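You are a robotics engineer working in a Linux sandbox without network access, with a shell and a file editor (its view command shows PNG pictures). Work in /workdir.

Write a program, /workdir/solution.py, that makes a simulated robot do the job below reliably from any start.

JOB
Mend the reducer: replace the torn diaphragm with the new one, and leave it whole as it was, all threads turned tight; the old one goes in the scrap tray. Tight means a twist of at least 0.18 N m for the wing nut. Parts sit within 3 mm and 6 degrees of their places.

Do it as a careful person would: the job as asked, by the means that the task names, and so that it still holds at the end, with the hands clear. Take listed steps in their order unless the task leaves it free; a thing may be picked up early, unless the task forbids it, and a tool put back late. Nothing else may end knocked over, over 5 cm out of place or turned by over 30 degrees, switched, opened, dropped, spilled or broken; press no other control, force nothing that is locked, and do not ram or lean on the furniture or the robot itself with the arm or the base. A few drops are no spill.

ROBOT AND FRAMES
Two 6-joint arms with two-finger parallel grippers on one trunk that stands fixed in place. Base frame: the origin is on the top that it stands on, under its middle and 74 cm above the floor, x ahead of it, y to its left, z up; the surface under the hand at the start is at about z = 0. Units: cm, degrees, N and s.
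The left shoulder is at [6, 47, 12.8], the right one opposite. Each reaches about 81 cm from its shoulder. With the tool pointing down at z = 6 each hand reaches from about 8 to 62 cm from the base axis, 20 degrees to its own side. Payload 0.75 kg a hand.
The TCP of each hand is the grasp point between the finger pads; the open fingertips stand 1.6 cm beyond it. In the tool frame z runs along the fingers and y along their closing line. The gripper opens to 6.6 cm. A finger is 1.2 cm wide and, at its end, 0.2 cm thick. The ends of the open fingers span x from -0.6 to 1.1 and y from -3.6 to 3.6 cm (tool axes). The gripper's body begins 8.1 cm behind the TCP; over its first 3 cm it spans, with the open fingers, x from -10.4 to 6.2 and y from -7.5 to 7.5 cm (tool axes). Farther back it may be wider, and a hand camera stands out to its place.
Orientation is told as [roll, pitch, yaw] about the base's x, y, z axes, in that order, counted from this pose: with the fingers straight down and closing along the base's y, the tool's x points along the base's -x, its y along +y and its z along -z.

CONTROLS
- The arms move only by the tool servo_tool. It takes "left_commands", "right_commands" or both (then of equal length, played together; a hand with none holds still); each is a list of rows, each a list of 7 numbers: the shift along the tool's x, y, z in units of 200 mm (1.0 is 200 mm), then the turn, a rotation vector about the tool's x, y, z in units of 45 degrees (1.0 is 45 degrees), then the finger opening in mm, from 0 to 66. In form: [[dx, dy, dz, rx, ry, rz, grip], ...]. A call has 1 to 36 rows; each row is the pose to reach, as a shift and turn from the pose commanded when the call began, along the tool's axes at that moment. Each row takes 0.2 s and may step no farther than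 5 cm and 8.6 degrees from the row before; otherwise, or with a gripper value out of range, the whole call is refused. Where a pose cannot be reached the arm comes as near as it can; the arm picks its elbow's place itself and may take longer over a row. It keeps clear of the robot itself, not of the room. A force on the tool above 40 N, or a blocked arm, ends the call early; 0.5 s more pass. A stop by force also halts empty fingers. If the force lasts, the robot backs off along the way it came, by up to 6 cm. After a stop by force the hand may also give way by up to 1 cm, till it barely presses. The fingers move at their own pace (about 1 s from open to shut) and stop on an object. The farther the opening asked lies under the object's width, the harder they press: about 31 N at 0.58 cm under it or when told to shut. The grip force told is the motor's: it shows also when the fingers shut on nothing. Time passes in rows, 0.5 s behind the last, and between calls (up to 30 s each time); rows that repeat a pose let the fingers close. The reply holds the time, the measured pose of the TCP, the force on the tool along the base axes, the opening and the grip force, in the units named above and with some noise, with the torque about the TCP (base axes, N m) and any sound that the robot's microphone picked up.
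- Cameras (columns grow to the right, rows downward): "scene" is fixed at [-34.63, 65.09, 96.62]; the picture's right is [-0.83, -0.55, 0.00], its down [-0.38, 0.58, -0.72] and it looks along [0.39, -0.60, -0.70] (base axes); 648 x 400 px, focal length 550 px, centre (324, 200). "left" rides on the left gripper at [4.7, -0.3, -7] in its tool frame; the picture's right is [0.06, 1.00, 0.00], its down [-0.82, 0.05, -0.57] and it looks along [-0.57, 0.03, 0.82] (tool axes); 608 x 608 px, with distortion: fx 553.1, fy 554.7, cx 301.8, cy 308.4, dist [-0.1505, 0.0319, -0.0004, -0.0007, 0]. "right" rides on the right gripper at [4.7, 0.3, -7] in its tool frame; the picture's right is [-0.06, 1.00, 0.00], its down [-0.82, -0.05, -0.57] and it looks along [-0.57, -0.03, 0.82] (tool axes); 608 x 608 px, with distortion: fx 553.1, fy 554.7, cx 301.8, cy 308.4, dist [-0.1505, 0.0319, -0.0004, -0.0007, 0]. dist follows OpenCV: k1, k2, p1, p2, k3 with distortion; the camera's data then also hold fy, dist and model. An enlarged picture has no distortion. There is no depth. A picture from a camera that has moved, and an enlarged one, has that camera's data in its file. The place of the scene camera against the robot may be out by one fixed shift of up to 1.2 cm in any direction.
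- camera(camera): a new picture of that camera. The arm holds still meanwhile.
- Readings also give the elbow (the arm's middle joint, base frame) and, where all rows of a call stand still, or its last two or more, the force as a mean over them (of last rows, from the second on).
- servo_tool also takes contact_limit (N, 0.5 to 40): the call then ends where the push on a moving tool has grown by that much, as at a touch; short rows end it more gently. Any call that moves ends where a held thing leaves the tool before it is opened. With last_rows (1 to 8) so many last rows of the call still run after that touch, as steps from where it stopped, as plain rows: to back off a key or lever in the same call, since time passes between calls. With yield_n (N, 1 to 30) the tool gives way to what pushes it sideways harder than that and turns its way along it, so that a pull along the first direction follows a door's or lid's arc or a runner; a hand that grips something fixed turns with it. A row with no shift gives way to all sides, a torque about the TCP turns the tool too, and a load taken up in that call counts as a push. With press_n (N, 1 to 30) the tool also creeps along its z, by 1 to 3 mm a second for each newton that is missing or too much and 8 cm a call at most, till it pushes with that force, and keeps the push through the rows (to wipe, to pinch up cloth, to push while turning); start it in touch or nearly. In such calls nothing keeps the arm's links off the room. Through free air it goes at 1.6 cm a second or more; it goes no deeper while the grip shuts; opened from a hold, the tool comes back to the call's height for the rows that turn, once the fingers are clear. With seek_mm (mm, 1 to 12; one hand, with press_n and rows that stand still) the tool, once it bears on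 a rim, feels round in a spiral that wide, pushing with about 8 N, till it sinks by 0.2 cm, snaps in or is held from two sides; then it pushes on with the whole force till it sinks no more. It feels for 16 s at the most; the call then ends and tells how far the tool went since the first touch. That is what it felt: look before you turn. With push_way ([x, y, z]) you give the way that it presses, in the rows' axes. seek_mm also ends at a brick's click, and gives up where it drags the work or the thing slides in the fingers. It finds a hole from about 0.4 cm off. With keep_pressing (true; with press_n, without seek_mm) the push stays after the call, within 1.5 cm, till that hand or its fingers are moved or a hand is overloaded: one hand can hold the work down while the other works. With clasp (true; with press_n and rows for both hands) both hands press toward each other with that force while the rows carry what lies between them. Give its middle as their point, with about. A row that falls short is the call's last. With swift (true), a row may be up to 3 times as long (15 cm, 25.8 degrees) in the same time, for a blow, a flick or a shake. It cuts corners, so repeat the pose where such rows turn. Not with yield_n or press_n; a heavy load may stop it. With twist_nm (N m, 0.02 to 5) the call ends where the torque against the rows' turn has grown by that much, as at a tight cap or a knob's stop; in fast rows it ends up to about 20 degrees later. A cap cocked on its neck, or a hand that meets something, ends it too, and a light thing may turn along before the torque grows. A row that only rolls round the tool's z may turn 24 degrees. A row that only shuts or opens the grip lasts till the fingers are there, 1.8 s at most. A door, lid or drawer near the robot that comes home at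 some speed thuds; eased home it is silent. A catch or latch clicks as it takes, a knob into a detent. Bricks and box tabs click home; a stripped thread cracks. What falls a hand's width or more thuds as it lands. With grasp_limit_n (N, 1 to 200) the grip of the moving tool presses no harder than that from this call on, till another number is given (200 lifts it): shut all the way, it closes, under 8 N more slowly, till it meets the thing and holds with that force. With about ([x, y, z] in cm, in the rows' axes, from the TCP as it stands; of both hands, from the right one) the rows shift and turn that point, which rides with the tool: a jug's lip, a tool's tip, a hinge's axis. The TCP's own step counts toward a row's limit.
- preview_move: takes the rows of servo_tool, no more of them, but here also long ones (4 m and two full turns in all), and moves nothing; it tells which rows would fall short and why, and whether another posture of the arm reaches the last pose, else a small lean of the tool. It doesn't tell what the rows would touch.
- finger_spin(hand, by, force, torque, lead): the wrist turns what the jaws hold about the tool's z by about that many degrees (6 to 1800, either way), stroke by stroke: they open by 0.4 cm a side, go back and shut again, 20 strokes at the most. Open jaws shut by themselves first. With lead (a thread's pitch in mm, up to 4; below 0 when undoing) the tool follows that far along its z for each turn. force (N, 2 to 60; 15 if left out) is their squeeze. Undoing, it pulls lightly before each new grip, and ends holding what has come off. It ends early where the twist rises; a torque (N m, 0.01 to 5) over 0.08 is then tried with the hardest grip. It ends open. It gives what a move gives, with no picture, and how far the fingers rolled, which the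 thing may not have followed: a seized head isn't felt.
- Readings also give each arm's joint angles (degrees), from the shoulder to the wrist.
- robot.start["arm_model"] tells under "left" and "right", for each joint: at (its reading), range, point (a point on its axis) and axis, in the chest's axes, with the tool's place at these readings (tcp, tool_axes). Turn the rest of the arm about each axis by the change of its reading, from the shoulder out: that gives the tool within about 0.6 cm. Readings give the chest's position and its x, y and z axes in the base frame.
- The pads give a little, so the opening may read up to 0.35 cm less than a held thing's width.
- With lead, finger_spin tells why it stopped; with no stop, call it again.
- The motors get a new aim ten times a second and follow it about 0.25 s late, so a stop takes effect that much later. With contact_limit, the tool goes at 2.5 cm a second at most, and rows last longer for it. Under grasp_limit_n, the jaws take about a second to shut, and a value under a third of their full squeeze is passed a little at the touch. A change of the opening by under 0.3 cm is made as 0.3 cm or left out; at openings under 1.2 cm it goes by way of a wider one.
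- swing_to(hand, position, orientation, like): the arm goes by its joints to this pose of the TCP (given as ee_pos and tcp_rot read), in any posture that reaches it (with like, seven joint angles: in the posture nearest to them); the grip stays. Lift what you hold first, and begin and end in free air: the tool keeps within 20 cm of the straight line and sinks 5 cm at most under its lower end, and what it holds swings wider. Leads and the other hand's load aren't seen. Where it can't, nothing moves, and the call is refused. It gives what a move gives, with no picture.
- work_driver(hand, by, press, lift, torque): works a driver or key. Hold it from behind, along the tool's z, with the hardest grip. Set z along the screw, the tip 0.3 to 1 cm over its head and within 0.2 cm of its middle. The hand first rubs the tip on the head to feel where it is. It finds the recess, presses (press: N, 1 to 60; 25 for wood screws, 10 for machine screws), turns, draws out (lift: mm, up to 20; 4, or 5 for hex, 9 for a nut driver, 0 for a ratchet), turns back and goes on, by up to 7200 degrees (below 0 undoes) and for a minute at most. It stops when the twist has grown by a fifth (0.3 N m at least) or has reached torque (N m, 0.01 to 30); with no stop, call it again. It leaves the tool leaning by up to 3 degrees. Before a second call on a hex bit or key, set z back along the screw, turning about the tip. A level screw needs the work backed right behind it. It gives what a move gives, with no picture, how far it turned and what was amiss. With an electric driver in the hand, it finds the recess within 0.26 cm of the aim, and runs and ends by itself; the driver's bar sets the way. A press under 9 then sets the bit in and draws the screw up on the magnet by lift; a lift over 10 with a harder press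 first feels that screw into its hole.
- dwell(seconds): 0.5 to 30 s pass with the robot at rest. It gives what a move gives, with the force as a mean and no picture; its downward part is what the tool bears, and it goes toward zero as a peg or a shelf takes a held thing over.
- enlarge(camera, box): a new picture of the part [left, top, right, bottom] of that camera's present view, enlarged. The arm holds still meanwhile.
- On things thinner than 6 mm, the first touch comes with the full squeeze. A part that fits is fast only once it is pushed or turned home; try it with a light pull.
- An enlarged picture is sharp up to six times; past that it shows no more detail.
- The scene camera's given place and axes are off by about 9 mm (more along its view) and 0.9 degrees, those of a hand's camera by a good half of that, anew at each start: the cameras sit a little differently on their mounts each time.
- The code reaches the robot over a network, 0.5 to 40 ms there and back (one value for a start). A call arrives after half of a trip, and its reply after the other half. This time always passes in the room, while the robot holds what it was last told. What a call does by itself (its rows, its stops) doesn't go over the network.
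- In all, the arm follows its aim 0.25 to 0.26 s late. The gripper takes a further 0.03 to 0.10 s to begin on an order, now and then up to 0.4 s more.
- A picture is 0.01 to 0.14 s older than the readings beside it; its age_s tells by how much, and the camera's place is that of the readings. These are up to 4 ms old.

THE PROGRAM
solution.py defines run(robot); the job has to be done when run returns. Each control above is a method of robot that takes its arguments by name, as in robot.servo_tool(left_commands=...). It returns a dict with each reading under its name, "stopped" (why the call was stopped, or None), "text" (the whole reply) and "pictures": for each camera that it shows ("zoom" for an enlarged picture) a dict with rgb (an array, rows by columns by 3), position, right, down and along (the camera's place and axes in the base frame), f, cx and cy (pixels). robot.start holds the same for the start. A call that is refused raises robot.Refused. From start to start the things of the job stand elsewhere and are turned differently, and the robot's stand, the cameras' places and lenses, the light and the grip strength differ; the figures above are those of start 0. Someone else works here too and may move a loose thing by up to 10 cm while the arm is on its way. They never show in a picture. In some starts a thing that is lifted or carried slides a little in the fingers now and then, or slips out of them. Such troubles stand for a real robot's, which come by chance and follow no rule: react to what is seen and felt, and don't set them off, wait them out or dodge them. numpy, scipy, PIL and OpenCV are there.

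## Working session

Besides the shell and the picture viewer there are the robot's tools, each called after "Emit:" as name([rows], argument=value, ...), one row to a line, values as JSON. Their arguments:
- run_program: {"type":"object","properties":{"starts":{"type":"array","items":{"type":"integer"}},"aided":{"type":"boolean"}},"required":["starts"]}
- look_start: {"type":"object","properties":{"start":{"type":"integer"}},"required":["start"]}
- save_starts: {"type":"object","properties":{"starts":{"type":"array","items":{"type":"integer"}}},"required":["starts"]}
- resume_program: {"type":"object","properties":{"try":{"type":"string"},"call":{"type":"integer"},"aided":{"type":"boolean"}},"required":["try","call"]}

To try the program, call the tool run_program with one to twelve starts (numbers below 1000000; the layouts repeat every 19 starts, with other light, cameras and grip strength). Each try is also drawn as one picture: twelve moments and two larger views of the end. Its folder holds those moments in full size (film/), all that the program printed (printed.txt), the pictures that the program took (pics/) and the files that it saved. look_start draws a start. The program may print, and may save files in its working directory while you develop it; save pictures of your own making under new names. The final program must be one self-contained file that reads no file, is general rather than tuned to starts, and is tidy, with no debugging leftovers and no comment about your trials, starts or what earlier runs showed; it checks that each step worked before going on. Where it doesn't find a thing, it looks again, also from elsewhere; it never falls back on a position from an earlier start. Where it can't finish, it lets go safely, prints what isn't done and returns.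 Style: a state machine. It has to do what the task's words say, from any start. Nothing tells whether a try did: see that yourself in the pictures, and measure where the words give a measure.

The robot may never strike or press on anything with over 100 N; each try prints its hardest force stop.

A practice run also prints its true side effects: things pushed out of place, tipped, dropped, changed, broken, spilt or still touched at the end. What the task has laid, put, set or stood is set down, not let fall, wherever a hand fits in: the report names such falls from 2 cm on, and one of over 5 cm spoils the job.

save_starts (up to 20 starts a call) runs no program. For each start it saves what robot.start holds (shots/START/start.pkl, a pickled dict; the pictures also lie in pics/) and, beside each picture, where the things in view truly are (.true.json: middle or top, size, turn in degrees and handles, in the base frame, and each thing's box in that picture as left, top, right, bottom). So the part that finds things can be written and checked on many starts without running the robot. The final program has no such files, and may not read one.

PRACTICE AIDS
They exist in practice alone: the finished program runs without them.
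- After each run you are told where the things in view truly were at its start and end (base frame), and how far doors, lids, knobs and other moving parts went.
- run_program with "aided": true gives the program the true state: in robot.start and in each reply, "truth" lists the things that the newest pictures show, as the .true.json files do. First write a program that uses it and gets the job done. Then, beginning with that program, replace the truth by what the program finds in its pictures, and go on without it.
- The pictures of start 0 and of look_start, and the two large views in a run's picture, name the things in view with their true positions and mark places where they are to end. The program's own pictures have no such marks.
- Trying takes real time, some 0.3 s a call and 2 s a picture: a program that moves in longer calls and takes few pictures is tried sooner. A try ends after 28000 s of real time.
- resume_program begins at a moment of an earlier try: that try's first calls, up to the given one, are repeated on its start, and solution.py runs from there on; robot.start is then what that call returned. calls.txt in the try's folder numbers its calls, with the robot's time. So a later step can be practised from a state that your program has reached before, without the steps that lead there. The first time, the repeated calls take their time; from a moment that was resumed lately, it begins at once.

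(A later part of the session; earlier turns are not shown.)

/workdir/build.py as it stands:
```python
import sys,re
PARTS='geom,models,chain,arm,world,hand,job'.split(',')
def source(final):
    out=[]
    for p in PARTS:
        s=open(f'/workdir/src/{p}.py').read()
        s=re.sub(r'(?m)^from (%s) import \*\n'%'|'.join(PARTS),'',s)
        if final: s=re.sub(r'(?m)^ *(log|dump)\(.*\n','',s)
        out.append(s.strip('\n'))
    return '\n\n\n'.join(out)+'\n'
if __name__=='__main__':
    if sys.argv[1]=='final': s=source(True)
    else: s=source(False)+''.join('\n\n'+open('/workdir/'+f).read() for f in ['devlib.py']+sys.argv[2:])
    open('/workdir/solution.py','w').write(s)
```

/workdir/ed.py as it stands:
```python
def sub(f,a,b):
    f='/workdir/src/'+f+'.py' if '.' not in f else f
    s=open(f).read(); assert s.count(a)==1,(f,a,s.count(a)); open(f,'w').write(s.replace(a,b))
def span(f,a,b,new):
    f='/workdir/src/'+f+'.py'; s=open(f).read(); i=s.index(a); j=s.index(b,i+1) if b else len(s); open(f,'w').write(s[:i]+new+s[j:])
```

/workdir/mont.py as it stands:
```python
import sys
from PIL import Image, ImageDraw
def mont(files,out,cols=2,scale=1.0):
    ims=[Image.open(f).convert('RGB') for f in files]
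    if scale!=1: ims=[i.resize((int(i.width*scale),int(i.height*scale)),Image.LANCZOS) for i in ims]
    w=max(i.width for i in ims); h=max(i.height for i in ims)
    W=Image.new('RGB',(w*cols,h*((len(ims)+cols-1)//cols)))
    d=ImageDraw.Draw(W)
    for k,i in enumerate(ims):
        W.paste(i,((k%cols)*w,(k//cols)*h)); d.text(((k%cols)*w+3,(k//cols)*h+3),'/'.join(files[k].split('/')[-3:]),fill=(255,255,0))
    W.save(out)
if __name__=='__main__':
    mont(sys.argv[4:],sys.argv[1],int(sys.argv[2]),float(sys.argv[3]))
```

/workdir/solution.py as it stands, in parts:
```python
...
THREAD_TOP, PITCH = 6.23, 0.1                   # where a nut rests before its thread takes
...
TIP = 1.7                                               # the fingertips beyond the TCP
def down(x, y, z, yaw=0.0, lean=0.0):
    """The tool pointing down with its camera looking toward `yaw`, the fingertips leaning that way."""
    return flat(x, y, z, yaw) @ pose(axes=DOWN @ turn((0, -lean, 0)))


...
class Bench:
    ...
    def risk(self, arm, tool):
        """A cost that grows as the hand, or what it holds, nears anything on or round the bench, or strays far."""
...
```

Emit:
run_program(starts=[297,291,296,298,299,300,301,302,303,304,305,306])

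```text
start 297: the program ran to its end; ended at 1212 s after 692 calls; force stops 0; side effects: none; picture: runs/065_start297/film.png
truly, at the start (base frame, cm): new diaphragm middle [13.7, 29.5, 1.1], turned 57.0 degrees; reducer cover middle [14.5, 14.0, 7.1], turned -90.0 degrees; wing nut middle [14.5, 20.6, 6.5], turned -90.0 degrees; wing nut middle [14.5, 7.4, 6.5], turned -90.0 degrees; scrap top [14.5, -17.0, 0.4], turned -90.0 degrees; scrap tray middle [14.5, -17.0, 1.4], turned -90.0 degrees
truly, at the end (base frame, cm): reducer cover middle [14.5, 14.1, 7.1], turned -90.0 degrees; wing nut middle [14.5, 20.6, 6.5], turned -73.0 degrees; wing nut middle [14.5, 7.4, 6.5], turned -27.0 degrees; torn diaphragm middle [14.5, -16.9, 1.5], turned -97.0 degrees; scrap top [14.5, -16.9, 0.4], turned -90.0 degrees; white spirit bottle middle [52.0, 73.0, 12.2], turned -100.0 degrees; scrap tray middle [14.5, -16.9, 1.4], turned -90.0 degrees
The reducer is mended.

start 291: the program ran to its end; ended at 1213 s after 675 calls; force stops 0; side effects: none; picture: runs/065_start291/film.png
truly, at the start (base frame, cm): new diaphragm middle [15.1, 29.3, 1.1], turned -70.0 degrees; reducer cover middle [14.5, 9.0, 7.1], turned -90.0 degrees; wing nut middle [14.5, 15.6, 6.5], turned -90.0 degrees; wing nut middle [14.5, 2.4, 6.5], turned -90.0 degrees; scrap top [14.5, -22.0, 0.4], turned -90.0 degrees; leaflet middle [35.1, 20.7, 13.3], turned -90.0 degrees; white spirit bottle middle [52.0, 68.0, 12.2], turned -100.0 degrees; scrap tray middle [14.5, -22.0, 1.4], turned -90.0 degrees
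truly, at the end (base frame, cm): reducer cover middle [14.5, 9.0, 7.1], turned -90.0 degrees; wing nut middle [14.5, 15.6, 6.5], turned -9.0 degrees; wing nut middle [14.5, 2.4, 6.5], turned -164.0 degrees; torn diaphragm middle [14.4, -21.6, 1.5], turned -114.0 degrees; scrap top [14.5, -22.0, 0.4], turned -90.0 degrees; leaflet middle [35.1, 20.7, 13.3], turned -90.0 degrees; white spirit bottle middle [52.0, 68.0, 12.2], turned -100.0 degrees; scrap tray middle [14.5, -22.0, 1.4], turned -90.0 degrees
The reducer is mended.

start 296: the program ran to its end; ended at 1368 s after 778 calls; force stops 0; side effects: none; picture: runs/065_start296/film.png
truly, at the start (base frame, cm): new diaphragm middle [24.8, 20.5, 1.1], turned 86.0 degrees; reducer cover middle [14.5, 4.0, 7.1], turned -90.0 degrees; wing nut middle [14.5, 10.6, 6.5], turned -90.0 degrees; wing nut middle [14.5, -2.6, 6.5], turned -90.0 degrees; scrap top [14.5, -27.0, 0.4], turned -90.0 degrees; leaflet middle [46.7, 5.8, 13.3], turned -84.0 degrees; scrap tray middle [14.5, -27.0, 1.4], turned -90.0 degrees
truly, at the end (base frame, cm): reducer cover middle [14.4, 4.0, 7.1], turned -90.0 degrees; wing nut middle [14.5, 10.6, 6.5], turned -6.0 degrees; wing nut middle [14.5, -2.6, 6.5], turned -138.0 degrees; torn diaphragm middle [14.5, -26.8, 1.5], turned -118.0 degrees; scrap top [14.5, -26.9, 0.4], turned -90.0 degrees; scrap tray middle [14.5, -26.9, 1.4], turned -90.0 degrees
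Trouble in the step 'put the cover back': the cover is no longer where it was
Trouble in the step 'put the cover back': the cover slipped out of the fingers
The reducer is mended.

start 298: the program ran to its end; ended at 1214 s after 682 calls; force stops 0; side effects: none; picture: runs/065_start298/film.png
truly, at the start (base frame, cm): new diaphragm middle [27.4, 20.2, 1.1], turned -111.0 degrees; reducer cover middle [14.5, 14.0, 7.1], turned -90.0 degrees; wing nut middle [14.5, 20.6, 6.5], turned -90.0 degrees; wing nut middle [14.5, 7.4, 6.5], turned -90.0 degrees; scrap top [14.5, -17.0, 0.4], turned -90.0 degrees; leaflet middle [46.0, 5.6, 13.3], turned -94.0 degrees; scrap tray middle [14.5, -17.0, 1.4], turned -90.0 degrees
truly, at the end (base frame, cm): reducer cover middle [14.5, 14.0, 7.1], turned -90.0 degrees; wing nut middle [14.5, 20.6, 6.5], turned -32.0 degrees; wing nut middle [14.5, 7.4, 6.5], turned -31.0 degrees; torn diaphragm middle [14.4, -16.9, 1.5], turned -109.0 degrees; scrap top [14.5, -17.0, 0.4], turned -90.0 degrees; scrap tray middle [14.5, -17.0, 1.4], turned -90.0 degrees
Trouble in the step 'seat the new diaphragm': the new diaphragm slipped out of the fingers
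The reducer is mended.

start 299: the program ran to its end; ended at 1274 s after 711 calls; force stops 0; side effects: none; picture: runs/065_start299/film.png
truly, at the start (base frame, cm): new diaphragm middle [16.0, 19.6, 1.1], turned -42.0 degrees; reducer cover middle [14.5, 4.0, 7.1], turned -90.0 degrees; wing nut middle [14.5, 10.6, 6.5], turned -90.0 degrees; wing nut middle [14.5, -2.6, 6.5], turned -90.0 degrees; scrap top [14.5, -27.0, 0.4], turned -90.0 degrees; leaflet middle [36.6, 13.5, 13.3], turned -87.0 degrees; scrap tray middle [14.5, -27.0, 1.4], turned -90.0 degrees
truly, at the end (base frame, cm): reducer cover middle [14.6, 3.9, 7.1], turned -90.0 degrees; wing nut middle [14.5, 10.6, 6.5], turned -26.0 degrees; wing nut middle [14.5, -2.6, 6.5], turned 56.0 degrees; torn diaphragm middle [14.5, -27.0, 1.5], turned -59.0 degrees; scrap top [14.5, -27.0, 0.4], turned -90.0 degrees; scrap tray middle [14.5, -27.0, 1.4], turned -90.0 degrees; leaflet middle [36.6, 13.5, 13.3], turned -87.0 degrees
The reducer is mended.

start 300: the program ran to its end; ended at 1186 s after 678 calls; force stops 0; side effects: none; picture: runs/065_start300/film.png
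truly, at the start (base frame, cm): new diaphragm middle [13.1, 19.7, 1.1], turned -45.0 degrees; reducer cover middle [29.5, 9.0, 7.1], turned -90.0 degrees; wing nut middle [29.5, 15.6, 6.5], turned -90.0 degrees; wing nut middle [29.5, 2.4, 6.5], turned -90.0 degrees; scrap top [29.5, -22.0, 0.4], turned -90.0 degrees; leaflet middle [54.6, 16.1, 13.3], turned -88.0 degrees; scrap tray middle [29.5, -22.0, 1.4], turned -90.0 degrees
truly, at the end (base frame, cm): reducer cover middle [29.5, 9.1, 7.1], turned -90.0 degrees; wing nut middle [29.5, 15.6, 6.5], turned -168.0 degrees; wing nut middle [29.5, 2.4, 6.5], turned 151.0 degrees; torn diaphragm middle [29.6, -21.8, 1.5], turned -110.0 degrees; scrap top [29.5, -22.0, 0.4], turned -90.0 degrees; scrap tray middle [29.5, -22.0, 1.4], turned -90.0 degrees
Trouble in the step 'put the wing nuts on their studs': the wing nut is no longer where it was
The reducer is mended.

start 301: the program ran to its end; ended at 1282 s after 706 calls; force stops 0; side effects: none; picture: runs/065_start301/film.png
truly, at the start (base frame, cm): new diaphragm middle [10.1, 29.4, 1.1], turned -5.0 degrees; reducer cover middle [14.5, 4.0, 7.1], turned -90.0 degrees; wing nut middle [14.5, 10.6, 6.5], turned -90.0 degrees; wing nut middle [14.5, -2.6, 6.5], turned -90.0 degrees; scrap top [14.5, -27.0, 0.4], turned -90.0 degrees; leaflet middle [37.9, 0.6, 13.3], turned -95.0 degrees; scrap tray middle [14.5, -27.0, 1.4], turned -90.0 degrees
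truly, at the end (base frame, cm): reducer cover middle [14.5, 4.0, 7.1], turned -90.0 degrees; wing nut middle [14.5, 10.6, 6.5], turned -10.0 degrees; wing nut middle [14.5, -2.6, 6.5], turned -137.0 degrees; torn diaphragm middle [14.6, -27.0, 1.5], turned -137.0 degrees; scrap top [14.5, -27.0, 0.4], turned -90.0 degrees; scrap tray middle [14.5, -27.0, 1.4], turned -90.0 degrees
Trouble in the step 'put the cover back': the cover slipped out of the fingers
The reducer is mended.

start 302: the program ran to its end; ended at 1237 s after 667 calls; force stops 0; side effects: none; picture: runs/065_start302/film.png
truly, at the start (base frame, cm): new diaphragm middle [7.3, 24.4, 1.1], turned -42.0 degrees; reducer cover middle [14.5, 4.0, 7.1], turned -90.0 degrees; wing nut middle [14.5, 10.6, 6.5], turned -90.0 degrees; wing nut middle [14.5, -2.6, 6.5], turned -90.0 degrees; scrap top [14.5, -27.0, 0.4], turned -90.0 degrees; leaflet middle [38.1, 14.8, 13.3], turned -81.0 degrees; scrap tray middle [14.5, -27.0, 1.4], turned -90.0 degrees
truly, at the end (base frame, cm): reducer cover middle [14.5, 4.1, 7.1], turned -89.0 degrees; wing nut middle [14.5, 10.6, 6.5], turned -18.0 degrees; wing nut middle [14.5, -2.6, 6.5], turned -76.0 degrees; torn diaphragm middle [14.7, -27.1, 1.5], turned -58.0 degrees; scrap top [14.5, -27.0, 0.4], turned -90.0 degrees; scrap tray middle [14.5, -27.0, 1.4], turned -90.0 degrees; leaflet middle [38.1, 14.8, 13.3], turned -81.0 degrees
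The reducer is mended.

start 303: the program ran to its end; ended at 1173 s after 657 calls; force stops 0; side effects: none; picture: runs/065_start303/film.png
truly, at the start (base frame, cm): new diaphragm middle [15.0, 24.3, 1.1], turned 11.0 degrees; reducer cover middle [19.5, 9.0, 7.1], turned -90.0 degrees; wing nut middle [19.5, 15.6, 6.5], turned -90.0 degrees; wing nut middle [19.5, 2.4, 6.5], turned -90.0 degrees; scrap top [19.5, -22.0, 0.4], turned -90.0 degrees; leaflet middle [44.5, 7.0, 13.3], turned -87.0 degrees; scrap tray middle [19.5, -22.0, 1.4], turned -90.0 degrees
truly, at the end (base frame, cm): reducer cover middle [19.5, 9.0, 7.1], turned -90.0 degrees; wing nut middle [19.5, 15.6, 6.5], turned 166.0 degrees; wing nut middle [19.5, 2.4, 6.5], turned -61.0 degrees; torn diaphragm middle [19.5, -21.7, 1.5], turned -120.0 degrees; scrap top [19.5, -22.0, 0.4], turned -90.0 degrees; scrap tray middle [19.5, -22.0, 1.4], turned -90.0 degrees
The reducer is mended.

start 304: the program ran to its end; ended at 1281 s after 721 calls; force stops 0; side effects: none; picture: runs/065_start304/film.png
truly, at the start (base frame, cm): new diaphragm middle [22.4, 20.3, 1.1], turned 78.0 degrees; reducer cover middle [14.5, 4.0, 7.1], turned -90.0 degrees; wing nut middle [14.5, 10.6, 6.5], turned -90.0 degrees; wing nut middle [14.5, -2.6, 6.5], turned -90.0 degrees; scrap top [14.5, -27.0, 0.4], turned -90.0 degrees; leaflet middle [43.0, -0.9, 13.3], turned -89.0 degrees; scrap tray middle [14.5, -27.0, 1.4], turned -90.0 degrees
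truly, at the end (base frame, cm): reducer cover middle [14.6, 3.9, 7.1], turned -90.0 degrees; wing nut middle [14.5, 10.6, 6.5], turned -32.0 degrees; wing nut middle [14.5, -2.6, 6.5], turned -84.0 degrees; torn diaphragm middle [14.4, -26.9, 1.5], turned -133.0 degrees; scrap top [14.5, -27.0, 0.4], turned -90.0 degrees; scrap tray middle [14.5, -27.0, 1.4], turned -90.0 degrees
The reducer is mended.

start 305: the program ran to its end; ended at 1333 s after 769 calls; force stops 0; side effects: none; picture: runs/065_start305/film.png
truly, at the start (base frame, cm): new diaphragm middle [17.6, 33.5, 1.1], turned 1.0 degrees; reducer cover middle [14.5, 4.0, 7.1], turned -90.0 degrees; wing nut middle [14.5, 10.6, 6.5], turned -90.0 degrees; wing nut middle [14.5, -2.6, 6.5], turned -90.0 degrees; scrap top [14.5, -27.0, 0.4], turned -90.0 degrees; leaflet middle [41.0, 5.3, 13.3], turned -71.0 degrees; scrap tray middle [14.5, -27.0, 1.4], turned -90.0 degrees
truly, at the end (base frame, cm): reducer cover middle [14.5, 4.1, 7.1], turned -90.0 degrees; wing nut middle [14.5, 10.6, 6.5], turned -41.0 degrees; wing nut middle [14.5, -2.6, 6.5], turned -138.0 degrees; torn diaphragm middle [14.5, -26.9, 1.5], turned -122.0 degrees; scrap top [14.5, -27.0, 0.4], turned -90.0 degrees; scrap tray middle [14.5, -27.0, 1.4], turned -90.0 degrees
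Trouble in the step 'lift off the cover': the cover slipped out of the fingers
Trouble in the step 'lift off the cover': the cover slipped out of the fingers
Trouble in the step 'put the torn diaphragm in the scrap tray': the torn diaphragm slipped out of the fingers
Trouble in the step 'put the wing nuts on their studs': the wing nut isn't made out in the fingers
Trouble in the step 'get clear after a trouble': the wing nut has turned in the fingers
The reducer is mended.

start 306: the program ran to its end; ended at 1197 s after 683 calls; force stops 0; side effects: none; picture: runs/065_start306/film.png
truly, at the start (base frame, cm): new diaphragm middle [11.2, 28.2, 1.1], turned -34.0 degrees; reducer cover middle [19.5, 9.0, 7.1], turned -90.0 degrees; wing nut middle [19.5, 15.6, 6.5], turned -90.0 degrees; wing nut middle [19.5, 2.4, 6.5], turned -90.0 degrees; scrap top [19.5, -22.0, 0.4], turned -90.0 degrees; white spirit bottle middle [57.0, 68.0, 12.2], turned -100.0 degrees; scrap tray middle [19.5, -22.0, 1.4], turned -90.0 degrees; leaflet middle [51.9, 8.1, 13.3], turned -95.0 degrees
truly, at the end (base frame, cm): reducer cover middle [19.5, 9.0, 7.1], turned -90.0 degrees; wing nut middle [19.5, 15.6, 6.5], turned 176.0 degrees; wing nut middle [19.5, 2.4, 6.5], turned -66.0 degrees; torn diaphragm middle [19.5, -22.0, 1.5], turned -120.0 degrees; scrap top [19.5, -21.9, 0.4], turned -90.0 degrees; lid middle [57.0, 68.0, 23.6], turned -100.0 degrees; scrap tray middle [19.5, -21.9, 1.4], turned -90.0 degrees; white spirit bottle middle [57.0, 68.0, 12.2], turned -100.0 degrees
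The reducer is mended.
```

```bash
cd /workdir && grep -v "stroke\|tighten\|sight\|scan" runs/065_start305/log.txt | sed -n 1,140p | cut -c1-190; for r in runs/065*; do echo -n "$r: "; awk '/tighten/{last=$0; n++; split($0,a," "); prev=cur; cur=a[5]} !/tighten/{if(n){printf "[%d steps %s %s] ", n, prev, cur; n=0}}' $r/log.txt; grep -c SOUND $r/log.txt; done
```

```text
[0 c0] ===== CLEAR_VIEW
[0 c6] ===== SURVEY
[9 c28] errors [-0.25 -0.31  0.79  0.62 -2.44 -0.7  -0.23  0.07  0.11  0.37 -0.19  0.42  0.61  0.27  0.02] 0.87/261/c1.0
[16 c48] errors [-0.32 -0.13  0.48 -0.92  1.48  4.22  0.51  0.42  0.07  0.68 -0.08  0.87  0.41  0.65  0.3 ] 0.87/262/c1.0
[16 c50] ===== SEARCH
[17 c56] spot new diaphragm 0.79/426/c1.0 [17.89 33.69 -0.07  0.22 -0.04 -1.13]
[19 c62] spot scrap tray 0.86/663/c1.0 [ 14.55 -26.83  -0.    -0.46   0.04  -0.31]
[20 c62] ===== UNDO_NUTS
[21 c67] nut 0.76/129/c0.7 [ 0.   -0.06  5.57 -0.21 -0.19  0.18]
[22 c143] pull 0.81 [ 0.07  1.7  -4.22] 1.19
[22 c145] hold wing nut 0.64/201/c0.9 [  0.19   0.02  -2.14   0.83  -0.33 -68.89] 1.19
[23 c149] hold wing nut 0.69/200/c0.8 [  0.19   0.01  -2.17   0.08   0.07 -68.98] 1.19
[24 c153] set down wing nut 0.07 [ 0.6  1.2 10.7]
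[25 c161] nut 0.70/176/c0.8 [ 0.    0.01  5.63 -0.17 -0.04 -0.12]
[26 c239] pull 0.40 [ 0.59  4.2  -4.89] 1.28
[26 c241] hold wing nut 0.67/231/c0.9 [  0.07   0.01  -1.98  -0.18   0.74 -82.9 ] 1.28
[27 c245] hold wing nut 0.68/231/c0.8 [  0.08   0.01  -1.98   0.45   0.27 -82.67] 1.28
[28 c250] set down wing nut 0.07 [ 0.3  0.3 15. ]
[28 c253] ===== LIFT_COVER
[28 c259] spot cover 0.71/441/c0.9 [14.91  4.19  5.   -0.08  0.03 -0.3 ]
[29 c261] spot cover 0.55/547/c0.7 [14.95  4.19  5.03  0.03 -0.06 -0.36]
[30 c270] STOPPED stopped in row 9 (left hand): the held thing left the tool; the commanded pose is now the measured one
[30 c270] TROUBLE the cover slipped out of the fingers
[30 c270] ===== RECOVER
[30 c270] ===== SEARCH
[30 c272] spot cover 0.56/462/c0.6 [15.06  4.11  4.99 -0.01 -0.   -0.35]
[31 c272] ===== LIFT_COVER
[31 c274] spot cover 0.57/461/c0.6 [15.05  4.11  4.99  0.01 -0.02 -0.28]
[32 c276] spot cover 0.57/547/c0.7 [15.06  4.16  5.    0.02 -0.07 -0.31]
[33 c286] hold cover 0.63/525/c0.7 [-0.08  0.   -4.43 -0.08  0.46 -0.32] 3.15
[34 c287] STOPPED stopped in row 3 (left hand): the held thing left the tool; the commanded pose is now the measured one
[34 c287] TROUBLE the cover slipped out of the fingers
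[34 c287] ===== RECOVER
[34 c287] ===== SEARCH
[34 c289] spot cover 0.58/460/c0.6 [15.05  4.15  4.99 -0.02  0.01 -0.32]
[35 c289] ===== LIFT_COVER
[35 c291] spot cover 0.57/459/c0.6 [15.06  4.17  4.99  0.   -0.   -0.3 ]
[36 c293] spot cover 0.58/538/c0.7 [15.04  4.2   4.99  0.02 -0.07 -0.32]
[37 c303] hold cover 0.63/530/c0.8 [-0.08 -0.   -4.43 -0.21  0.15 -0.  ] 3.15
[38 c308] hold cover 0.63/526/c0.8 [-0.08 -0.   -4.42 -0.21  0.17  0.06] 3.15
[39 c313] set down cover -0.10 [ 0.  -0.6 10.1]
[39 c316] ===== SCRAP_TORN
[39 c320] spot scrap tray 0.86/655/c1.0 [ 14.58 -26.82  -0.01  -0.46   0.03  -0.36]
[40 c322] spot torn diaphragm 0.63/451/c1.0 [14.9   4.2   4.59 -0.03 -0.05 -0.71]
[41 c324] spot torn diaphragm 0.63/462/c1.0 [14.91  4.22  4.6  -0.03  0.04 -1.  ]
[42 c334] hold torn diaphragm 0.70/511/c1.0 [  -0.05    0.     -2.56    0.26    0.26 -112.22] 1.16
[43 c336] STOPPED stopped in row 8 (right hand): the held thing left the tool; the commanded pose is now the measured one
[43 c336] TROUBLE the torn diaphragm slipped out of the fingers
[43 c336] ===== RECOVER
[43 c336] ===== SEARCH
[43 c338] spot torn diaphragm 0.76/443/c1.0 [ 13.41 -12.2   -0.02  -0.09  -0.04 -24.03]
[44 c338] ===== SCRAP_TORN
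[44 c340] spot scrap tray 0.82/653/c1.0 [ 14.59 -26.79  -0.    -0.33  -0.11  -0.44]
[45 c342] spot torn diaphragm 0.74/446/c0.9 [ 13.44 -12.15  -0.02  -0.03  -0.06 -25.2 ]
[46 c344] spot torn diaphragm 0.73/459/c0.9 [ 13.45 -12.18  -0.01  -0.01  -0.08 -25.92]
[47 c354] hold torn diaphragm 0.70/504/c0.9 [   0.04   -0.01   -2.66   -0.15   -0.16 -119.05] 1.16
[48 c358] hold torn diaphragm 0.72/503/c0.9 [   0.04   -0.01   -2.66    0.04   -0.21 -119.  ] 1.16
[49 c363] set down torn diaphragm -0.02 [-1.  -3.1 18.8]
[49 c368] spot scrap tray 0.74/659/c0.8 [ 14.63 -26.79  -0.    -0.33  -0.25  -0.53]
[50 c370] spot torn diaphragm 0.79/434/c1.0 [ 14.62 -26.72   0.33  -0.15  -0.03 -50.81]
[51 c370] ===== SEAT_NEW
[51 c374] spot new diaphragm 0.82/431/c1.0 [17.92 33.66 -0.1   0.   -0.01  0.67]
[52 c376] spot new diaphragm 0.86/465/c1.0 [17.93 33.66 -0.09 -0.06 -0.01  0.18]
[53 c387] hold new diaphragm 0.79/533/c1.0 [  0.07   0.01  -2.59  -0.57  -0.38 109.24] 1.16
[54 c391] hold new diaphragm 0.77/535/c0.9 [  0.07   0.01  -2.6   -0.53  -0.64 108.86] 1.16
[56 c396] above [ 0.02 -0.01  0.72 -0.35 -0.05 31.35] [ 0.8 -1.5  3. ]
[56 c398] entry 0.05 [-0.02  0.03  0.2  -0.11  0.   31.11] [ 1.  -2.7  2.9]
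[56 c400] hold new diaphragm 0.72/532/c1.0 [  0.06   0.01  -2.58  -0.6   -0.57 107.73] 1.16
[57 c400] seen [ 0.   -0.01  0.   -0.32  0.1  30.  ]
[58 c405] spot new diaphragm 0.74/435/c1.0 [14.96  4.15  4.62 -0.1   0.05  0.14]
[59 c405] sits True [ 0.03 -0.02  0.04 -0.25 -0.07  0.45]
[59 c405] ===== REFIT_COVER
[59 c408] spot cover 0.66/438/c0.9 [ 35.82  41.2   -0.06   0.01  -0.14 168.97]
[60 c410] spot cover 0.62/542/c0.7 [ 35.85  41.17  -0.1    0.12   0.06 -11.02]
[61 c421] hold cover 0.65/527/c0.7 [-0.02  0.   -4.44 -0.14 -0.23 -0.13] 3.15
[62 c426] hold cover 0.62/525/c0.8 [-0.04  0.   -4.92 -0.04  0.   -0.03] 3.15
[64 c433] above [-0.02  0.07  2.2   0.16  0.21 -0.14] [-0.6  5.5 -0.8]
[64 c435] entry -0.00 [-0.05  0.06  1.75  0.24  0.17 -0.03] [-0.2 -2.   2. ]
[64 c437] hold cover 0.60/530/c0.8 [-0.04  0.02 -4.9   0.1  -0.19 -0.05] 3.15
[65 c437] seen [-0.04  0.05  0.02  0.   -0.04 -0.1 ]
[66 c442] spot cover 0.54/461/c0.6 [14.88  4.22  5.02 -0.02  0.02 -0.4 ]
[67 c442] sits True [-0.03  0.07  0.01 -0.02 -0.   -0.04]
[67 c442] ===== START_NUTS
[67 c446] spot wing nut 0.74/132/c0.7 [   1.84   15.11    0.      0.02   -0.01 -121.24]
[68 c448] spot wing nut 0.74/153/c0.7 [   1.81   15.12    0.01    0.01   -0.03 -121.28]
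[69 c458] hold wing nut 0.69/201/c0.8 [ -0.05   0.01  -2.04   0.42  -0.28 -90.15] 1.28
[70 c462] hold wing nut 0.33/217/c1.0 [  -0.07    0.01   -2.05   -0.16    0.2  -108.19] 1.22
[71 c462] hold wing nut 0.37/209/c0.9 [   0.25    0.04   -2.34   14.5    -5.89 -111.7 ] 1.22
[72 c462] TROUBLE the wing nut isn't made out in the fingers
[72 c462] ===== RECOVER
[72 c466] hold wing nut 0.40/208/c0.8 [  -0.03    0.01   -2.11    3.27    2.47 -110.88] 1.22
[73 c466] hold wing nut 0.38/216/c0.7 [   0.17    0.02   -2.21   14.24   -6.32 -111.08] 1.22
[74 c478] TROUBLE the wing nut has turned in the fingers
[74 c478] ===== RECOVER
[74 c481] ===== SEARCH
[74 c483] spot wing nut 0.79/129/c0.7 [15.93 21.07  0.   -0.01 -0.03 -5.14]
[75 c483] ===== START_NUTS
[75 c485] spot wing nut 0.76/125/c0.7 [ 15.94  21.05   0.    -0.04   0.02 174.73]
[76 c487] spot wing nut 0.73/151/c0.6 [ 15.93  21.04   0.01  -0.02   0.03 174.76]
[77 c497] hold wing nut 0.66/198/c0.7 [ -0.06   0.01  -2.09   0.3   -0.09 -89.67] 1.28
[78 c501] hold wing nut 0.66/221/c0.8 [ -0.05   0.01  -2.11   0.39  -0.17 -83.84] 1.28
[80 c510] above [ -0.02   0.07   1.02  -0.07   0.2  -69.3 ] [1.3 0.9 1.7]
[80 c513] entry -0.03 [ -0.04  -0.     0.49  -0.14   0.03 -69.4 ] [0.2 0.2 2.7]
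[80 c515] hold wing nut 0.55/222/c0.9 [ -0.09  -0.04  -2.08  -2.25  -2.7  -82.32] 1.26
[81 c515] seen [ -0.02  -0.05   0.01  -2.34  -2.72 -67.99]
[81 c518] ===== RUN_NUTS
[82 c520] nut 0.71/191/c0.7 [  0.01   0.01   6.24  -0.04  -0.15 114.3 ]
[83 c583] STOPPED stopped in row 12 (left hand): the torque grew by the amount asked; the commanded pose is now the measured one
[84 c587] nut 0.70/163/c0.8 [-0.   -0.    5.74  0.3   0.19 67.59]
[85 c587] turns 0.16 5.70
[85 c587] ===== START_NUTS
[85 c592] spot wing nut 0.78/131/c0.8 [ 24.6  -12.52   0.     0.    -0.02 -18.76]
[86 c594] spot wing nut 0.72/173/c0.7 [ 24.62 -12.5    0.01  -0.    -0.01 -18.62]
[87 c605] hold wing nut 0.70/234/c0.8 [ -0.04   0.02  -1.9    0.8    0.23 -89.82] 1.28
[88 c609] hold wing nut 0.71/230/c0.7 [ -0.03   0.02  -1.91   0.85   0.43 -89.74] 1.28
[90 c614] above [ 0.01 -0.    1.17  0.08  0.28 34.86] [0.5 2.3 3.4]
[90 c617] entry 0.02 [-0.01  0.01  0.54  0.21  0.23 35.18] [0.3 2.9 3.6]
[90 c619] hold wing nut 0.69/235/c0.7 [ -0.08   0.02  -1.91   0.9    0.69 -92.93] 1.28
[91 c619] seen [ 0.01 -0.02  0.1   0.07  0.39 32.04]
[91 c622] ===== RUN_NUTS
[92 c624] nut 0.71/196/c0.8 [ 0.02  0.01  6.3   0.07  0.15 31.93]
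[93 c693] STOPPED stopped in row 17 (right hand): the torque grew by the amount asked; the commanded pose is now the measured one
[94 c697] nut 0.74/172/c0.9 [ -0.04   0.01   5.82   0.31   0.07 146.05]
[95 c697] turns 0.10 5.80
[95 c697] ===== START_NUTS
[95 c697] ===== TIGHTEN_NUTS
[96 c699] nut 0.75/160/c0.8 [  0.02   0.02   5.61   0.03   0.07 146.07]
[98 c734] nut 0.69/154/c0.8 [-0.06 -0.    5.76 -0.02  0.11 68.26]
[99 c762] ===== CHECK_SCRAP
[99 c766] spot scrap tray 0.85/654/c0.8 [ 14.69 -26.81   0.07  -0.32   0.09  -0.31]
[100 c768] spot torn diaphragm 0.81/439/c1.0 [ 14.7  -26.69   0.36   0.09  -0.02 -51.43]
[101 c768] ===== FINISH
[101 c769] end 1332.90 cpu 55.98
runs/065_start291: [14 steps 0.46 0.52] [16 steps 0.46 0.45] 0
runs/065_start296: [16 steps 0.44 0.45] [13 steps 0.51 0.45] 0
runs/065_start297: [14 steps 0.47 0.45] [17 steps 0.42 0.45] 0
runs/065_start298: [15 steps 0.52 0.52] [16 steps 0.47 0.46] 0
runs/065_start299: [14 steps 0.41 0.47] [18 steps 0.42 0.46] 0
runs/065_start300: [15 steps 0.44 0.55] [17 steps 0.44 0.45] 0
runs/065_start301: [17 steps 0.43 0.45] [14 steps 0.47 0.43] 0
runs/065_start302: [14 steps 0.41 0.41] [12 steps 0.41 0.41] 0
runs/065_start303: [16 steps 0.43 0.48] [15 steps 0.45 0.43] 0
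runs/065_start304: [15 steps 0.41 0.43] [17 steps 0.41 0.48] 0
runs/065_start305: [17 steps 0.46 0.45] [16 steps 0.46 0.53] 0
runs/065_start306: [16 steps 0.45 0.44] [18 steps 0.44 0.47] 0
```

View /workdir/runs/065_start305/film.png

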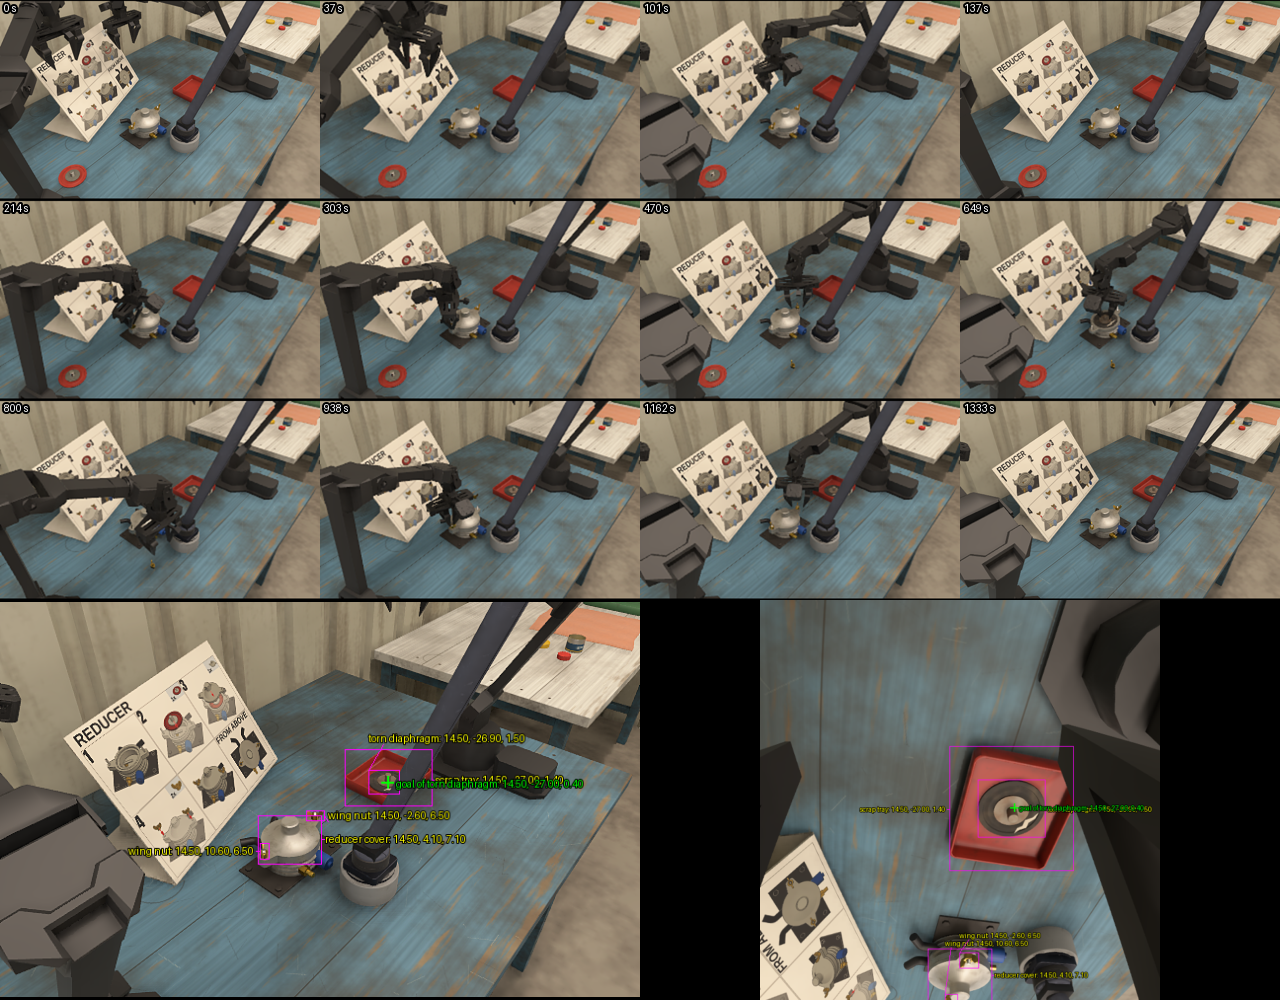

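```bash
cd /workdir && python3 mont.py tmp/m.png 3 1 runs/065_start305/d069_hold.jpg runs/065_start305/d070_hold.jpg runs/065_start305/d072_hold.jpg
```

```text
(no output)
```

View /workdir/tmp/m.png

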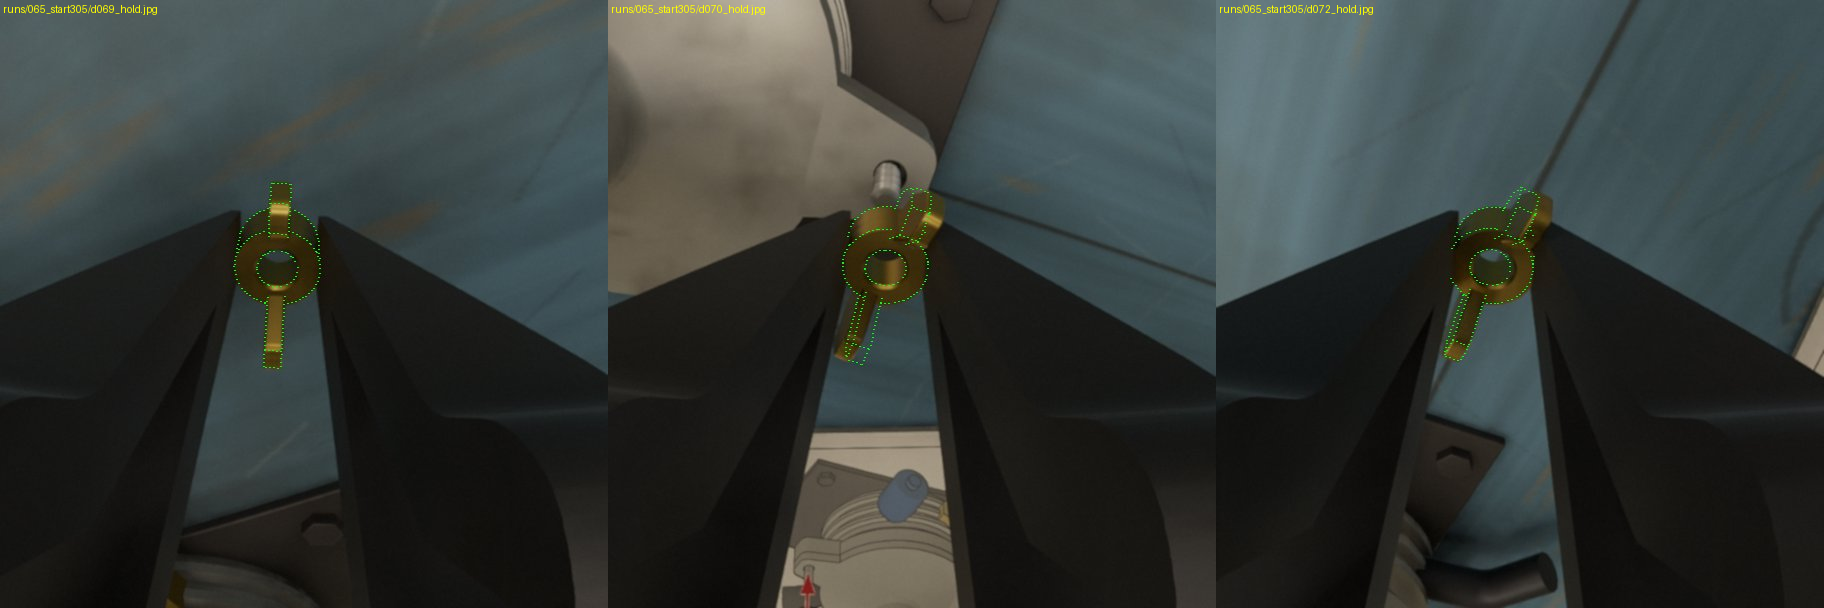

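```bash
cd /workdir && cp -r src old/src10 && python3 build.py final && python3 lint.py; wc -l solution.py; grep -n "log(\|dump(\|STAGE\|keep(\|open(\|pickle\|truth" solution.py; awk 'length>128' solution.py; cp solution.py old/final_066.py; diff old/final_050.py solution.py
```

```text
unused arg plain at
unused def clear_view
unused def survey
unused def right_fallen
unused def undo_nuts
unused def lift_cover
unused def seat_new
unused def refit_cover
unused def start_nuts
unused def run_nuts
unused def tighten_nuts
unused def check_scrap
unused def finish
unused def recover
unused def give_up
long [(1351, 130)]
[]
1756 solution.py
        risks = {turned: self.bench.risk(self, down(x, y, THREAD_TOP + TIP, bearing + turned)) for turned in range(-165, 166, 15)}
711a712
> BENCH_DEPTH = 45.0  # from the reducer, which is bolted down, to the wall behind the bench
830a832,836
>     @property
>     def run_tips(self):
>         """The fingertips' height while they run it: beside its hub, yet where they clear the dome when they open."""
>         return np.clip(LUG_TOP + PITCH * self.turns + 0.45, 6.15, 6.55)
> 
892a899
>         self.bumps = []     # poses on the way to which a hand has met something
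920a928,930
>     def wall_gap(self, points):
>         return self.reducer[0, 3] + BENCH_DEPTH - np.max(points, axis=0)[0]
> 
922c932
<         """A cost that grows as the hand, or what it holds, nears the leaflet, the mast or the things, or strays far."""
---
>         """A cost that grows as the hand, or what it holds, nears anything on or round the bench, or strays far."""
930c940,941
<         return (max(0.0, far - WORK_AREA - 13) ** 2
---
>         bumped = any(apart(tool, bump) < 5 and abs(wrap(heading(tool) - heading(bump))) < 35 for bump in self.bumps)
>         return (20 * bumped + max(0.0, far - WORK_AREA - 13) ** 2 + 2 * max(0.0, 4.0 - self.wall_gap(both)) ** 2
1009c1020
<         """(cost, x, y) of the best bare places for a thing: near the reducer, and off the ways that parts are carried."""
---
>         """(cost, x, y) of bare places for a thing: best near the reducer, far from the wall and off the carrying ways."""
1024c1035
<                                + max(0.0, reach - 42) / 4 + max(0.0, 22 - reach) / 2
---
>                                + (max(0.0, reach - 42) / 2 + max(0.0, 22 - reach) + max(0.0, 24 - self.wall_gap([place]))) / 2
1040d1050
< RUN_TIPS = 6.55     # the fingertips' height while they run a nut: opened there, they clear the dome
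1062a1073,1074
>                 if self.bench.reducer is not None and apart(goal, self.bench.reducer) > 10:
>                     self.bench.bumps.append(goal)
1339c1351
<         risks = {turned: self.bench.risk(self, down(x, y, RUN_TIPS + TIP, bearing + turned)) for turned in range(-165, 166, 15)}
---
>         risks = {turned: self.bench.risk(self, down(x, y, THREAD_TOP + TIP, bearing + turned)) for turned in range(-165, 166, 15)}
1385c1397,1399
<         return bool(stopped) and "left the tool" not in stopped
---
>         if stopped and "torque" not in stopped:
>             raise Trouble(f"the {self.side} hand, at a wing nut: {stopped}")
>         return bool(stopped)
1390,1394c1404,1406
<         yaw, (x, y) = first + (yaw_of(nut.at) + 90 - first) % 180, nut.at[:2, 3]
<         self.set_grip(2.2 if self.tool[2, 3] < RUN_TIPS + TIP - 0.25 else 4.0)
<         self.keep_place(down(x, y, RUN_TIPS + TIP, heading(self.tool)), 0.3)
<         if self.gap < 3.5:
<             self.set_grip(4.0)
---
>         yaw = first + (yaw_of(nut.at) + 90 - first) % 180
>         self.set_grip(4.0)
>         self.keep_place(nut, 0.3)
1397c1409
<         self.keep_place(down(x, y, RUN_TIPS + TIP, heading(self.tool)), 0.17)
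---
>         self.keep_place(nut, 0.17)
1399c1411,1412
<     def keep_place(self, tool, close):
---
>     def keep_place(self, nut, close):
>         tool = down(*nut.at[:2, 3], nut.run_tips + TIP, heading(self.tool))
1422c1435
<         self.straddle(nut, 1, RUN_TIPS if nut.turns > 0.5 else LUG_TOP + nut.tips)
---
>         self.straddle(nut, 1, nut.run_tips if nut.turns > 0.5 else LUG_TOP + nut.tips)
1424a1438,1439
>             self.set_grip(2.2)
>             self.keep_place(nut, 0.17)
1438c1453
<         self.straddle(nut, -1, RUN_TIPS)
---
>         self.straddle(nut, -1, nut.run_tips)
```

```bash
cd /workdir && python3 - <<'EOF'
from ed import *
sub('hand',"""        risks = {turned: self.bench.risk(self, down(x, y, THREAD_TOP + TIP, bearing + turned)) for turned in range(-165, 166, 15)}
""","""        risks = {yaw: self.bench.risk(self, down(x, y, THREAD_TOP + TIP, bearing + yaw)) for yaw in range(-165, 166, 15)}
""")
EOF
python3 build.py final && python3 lint.py | tail -2; cp solution.py old/final_066.py; md5sum solution.py
```

```text
long []
[]
c421b9214e9c45c25635230defb825da  solution.py
```

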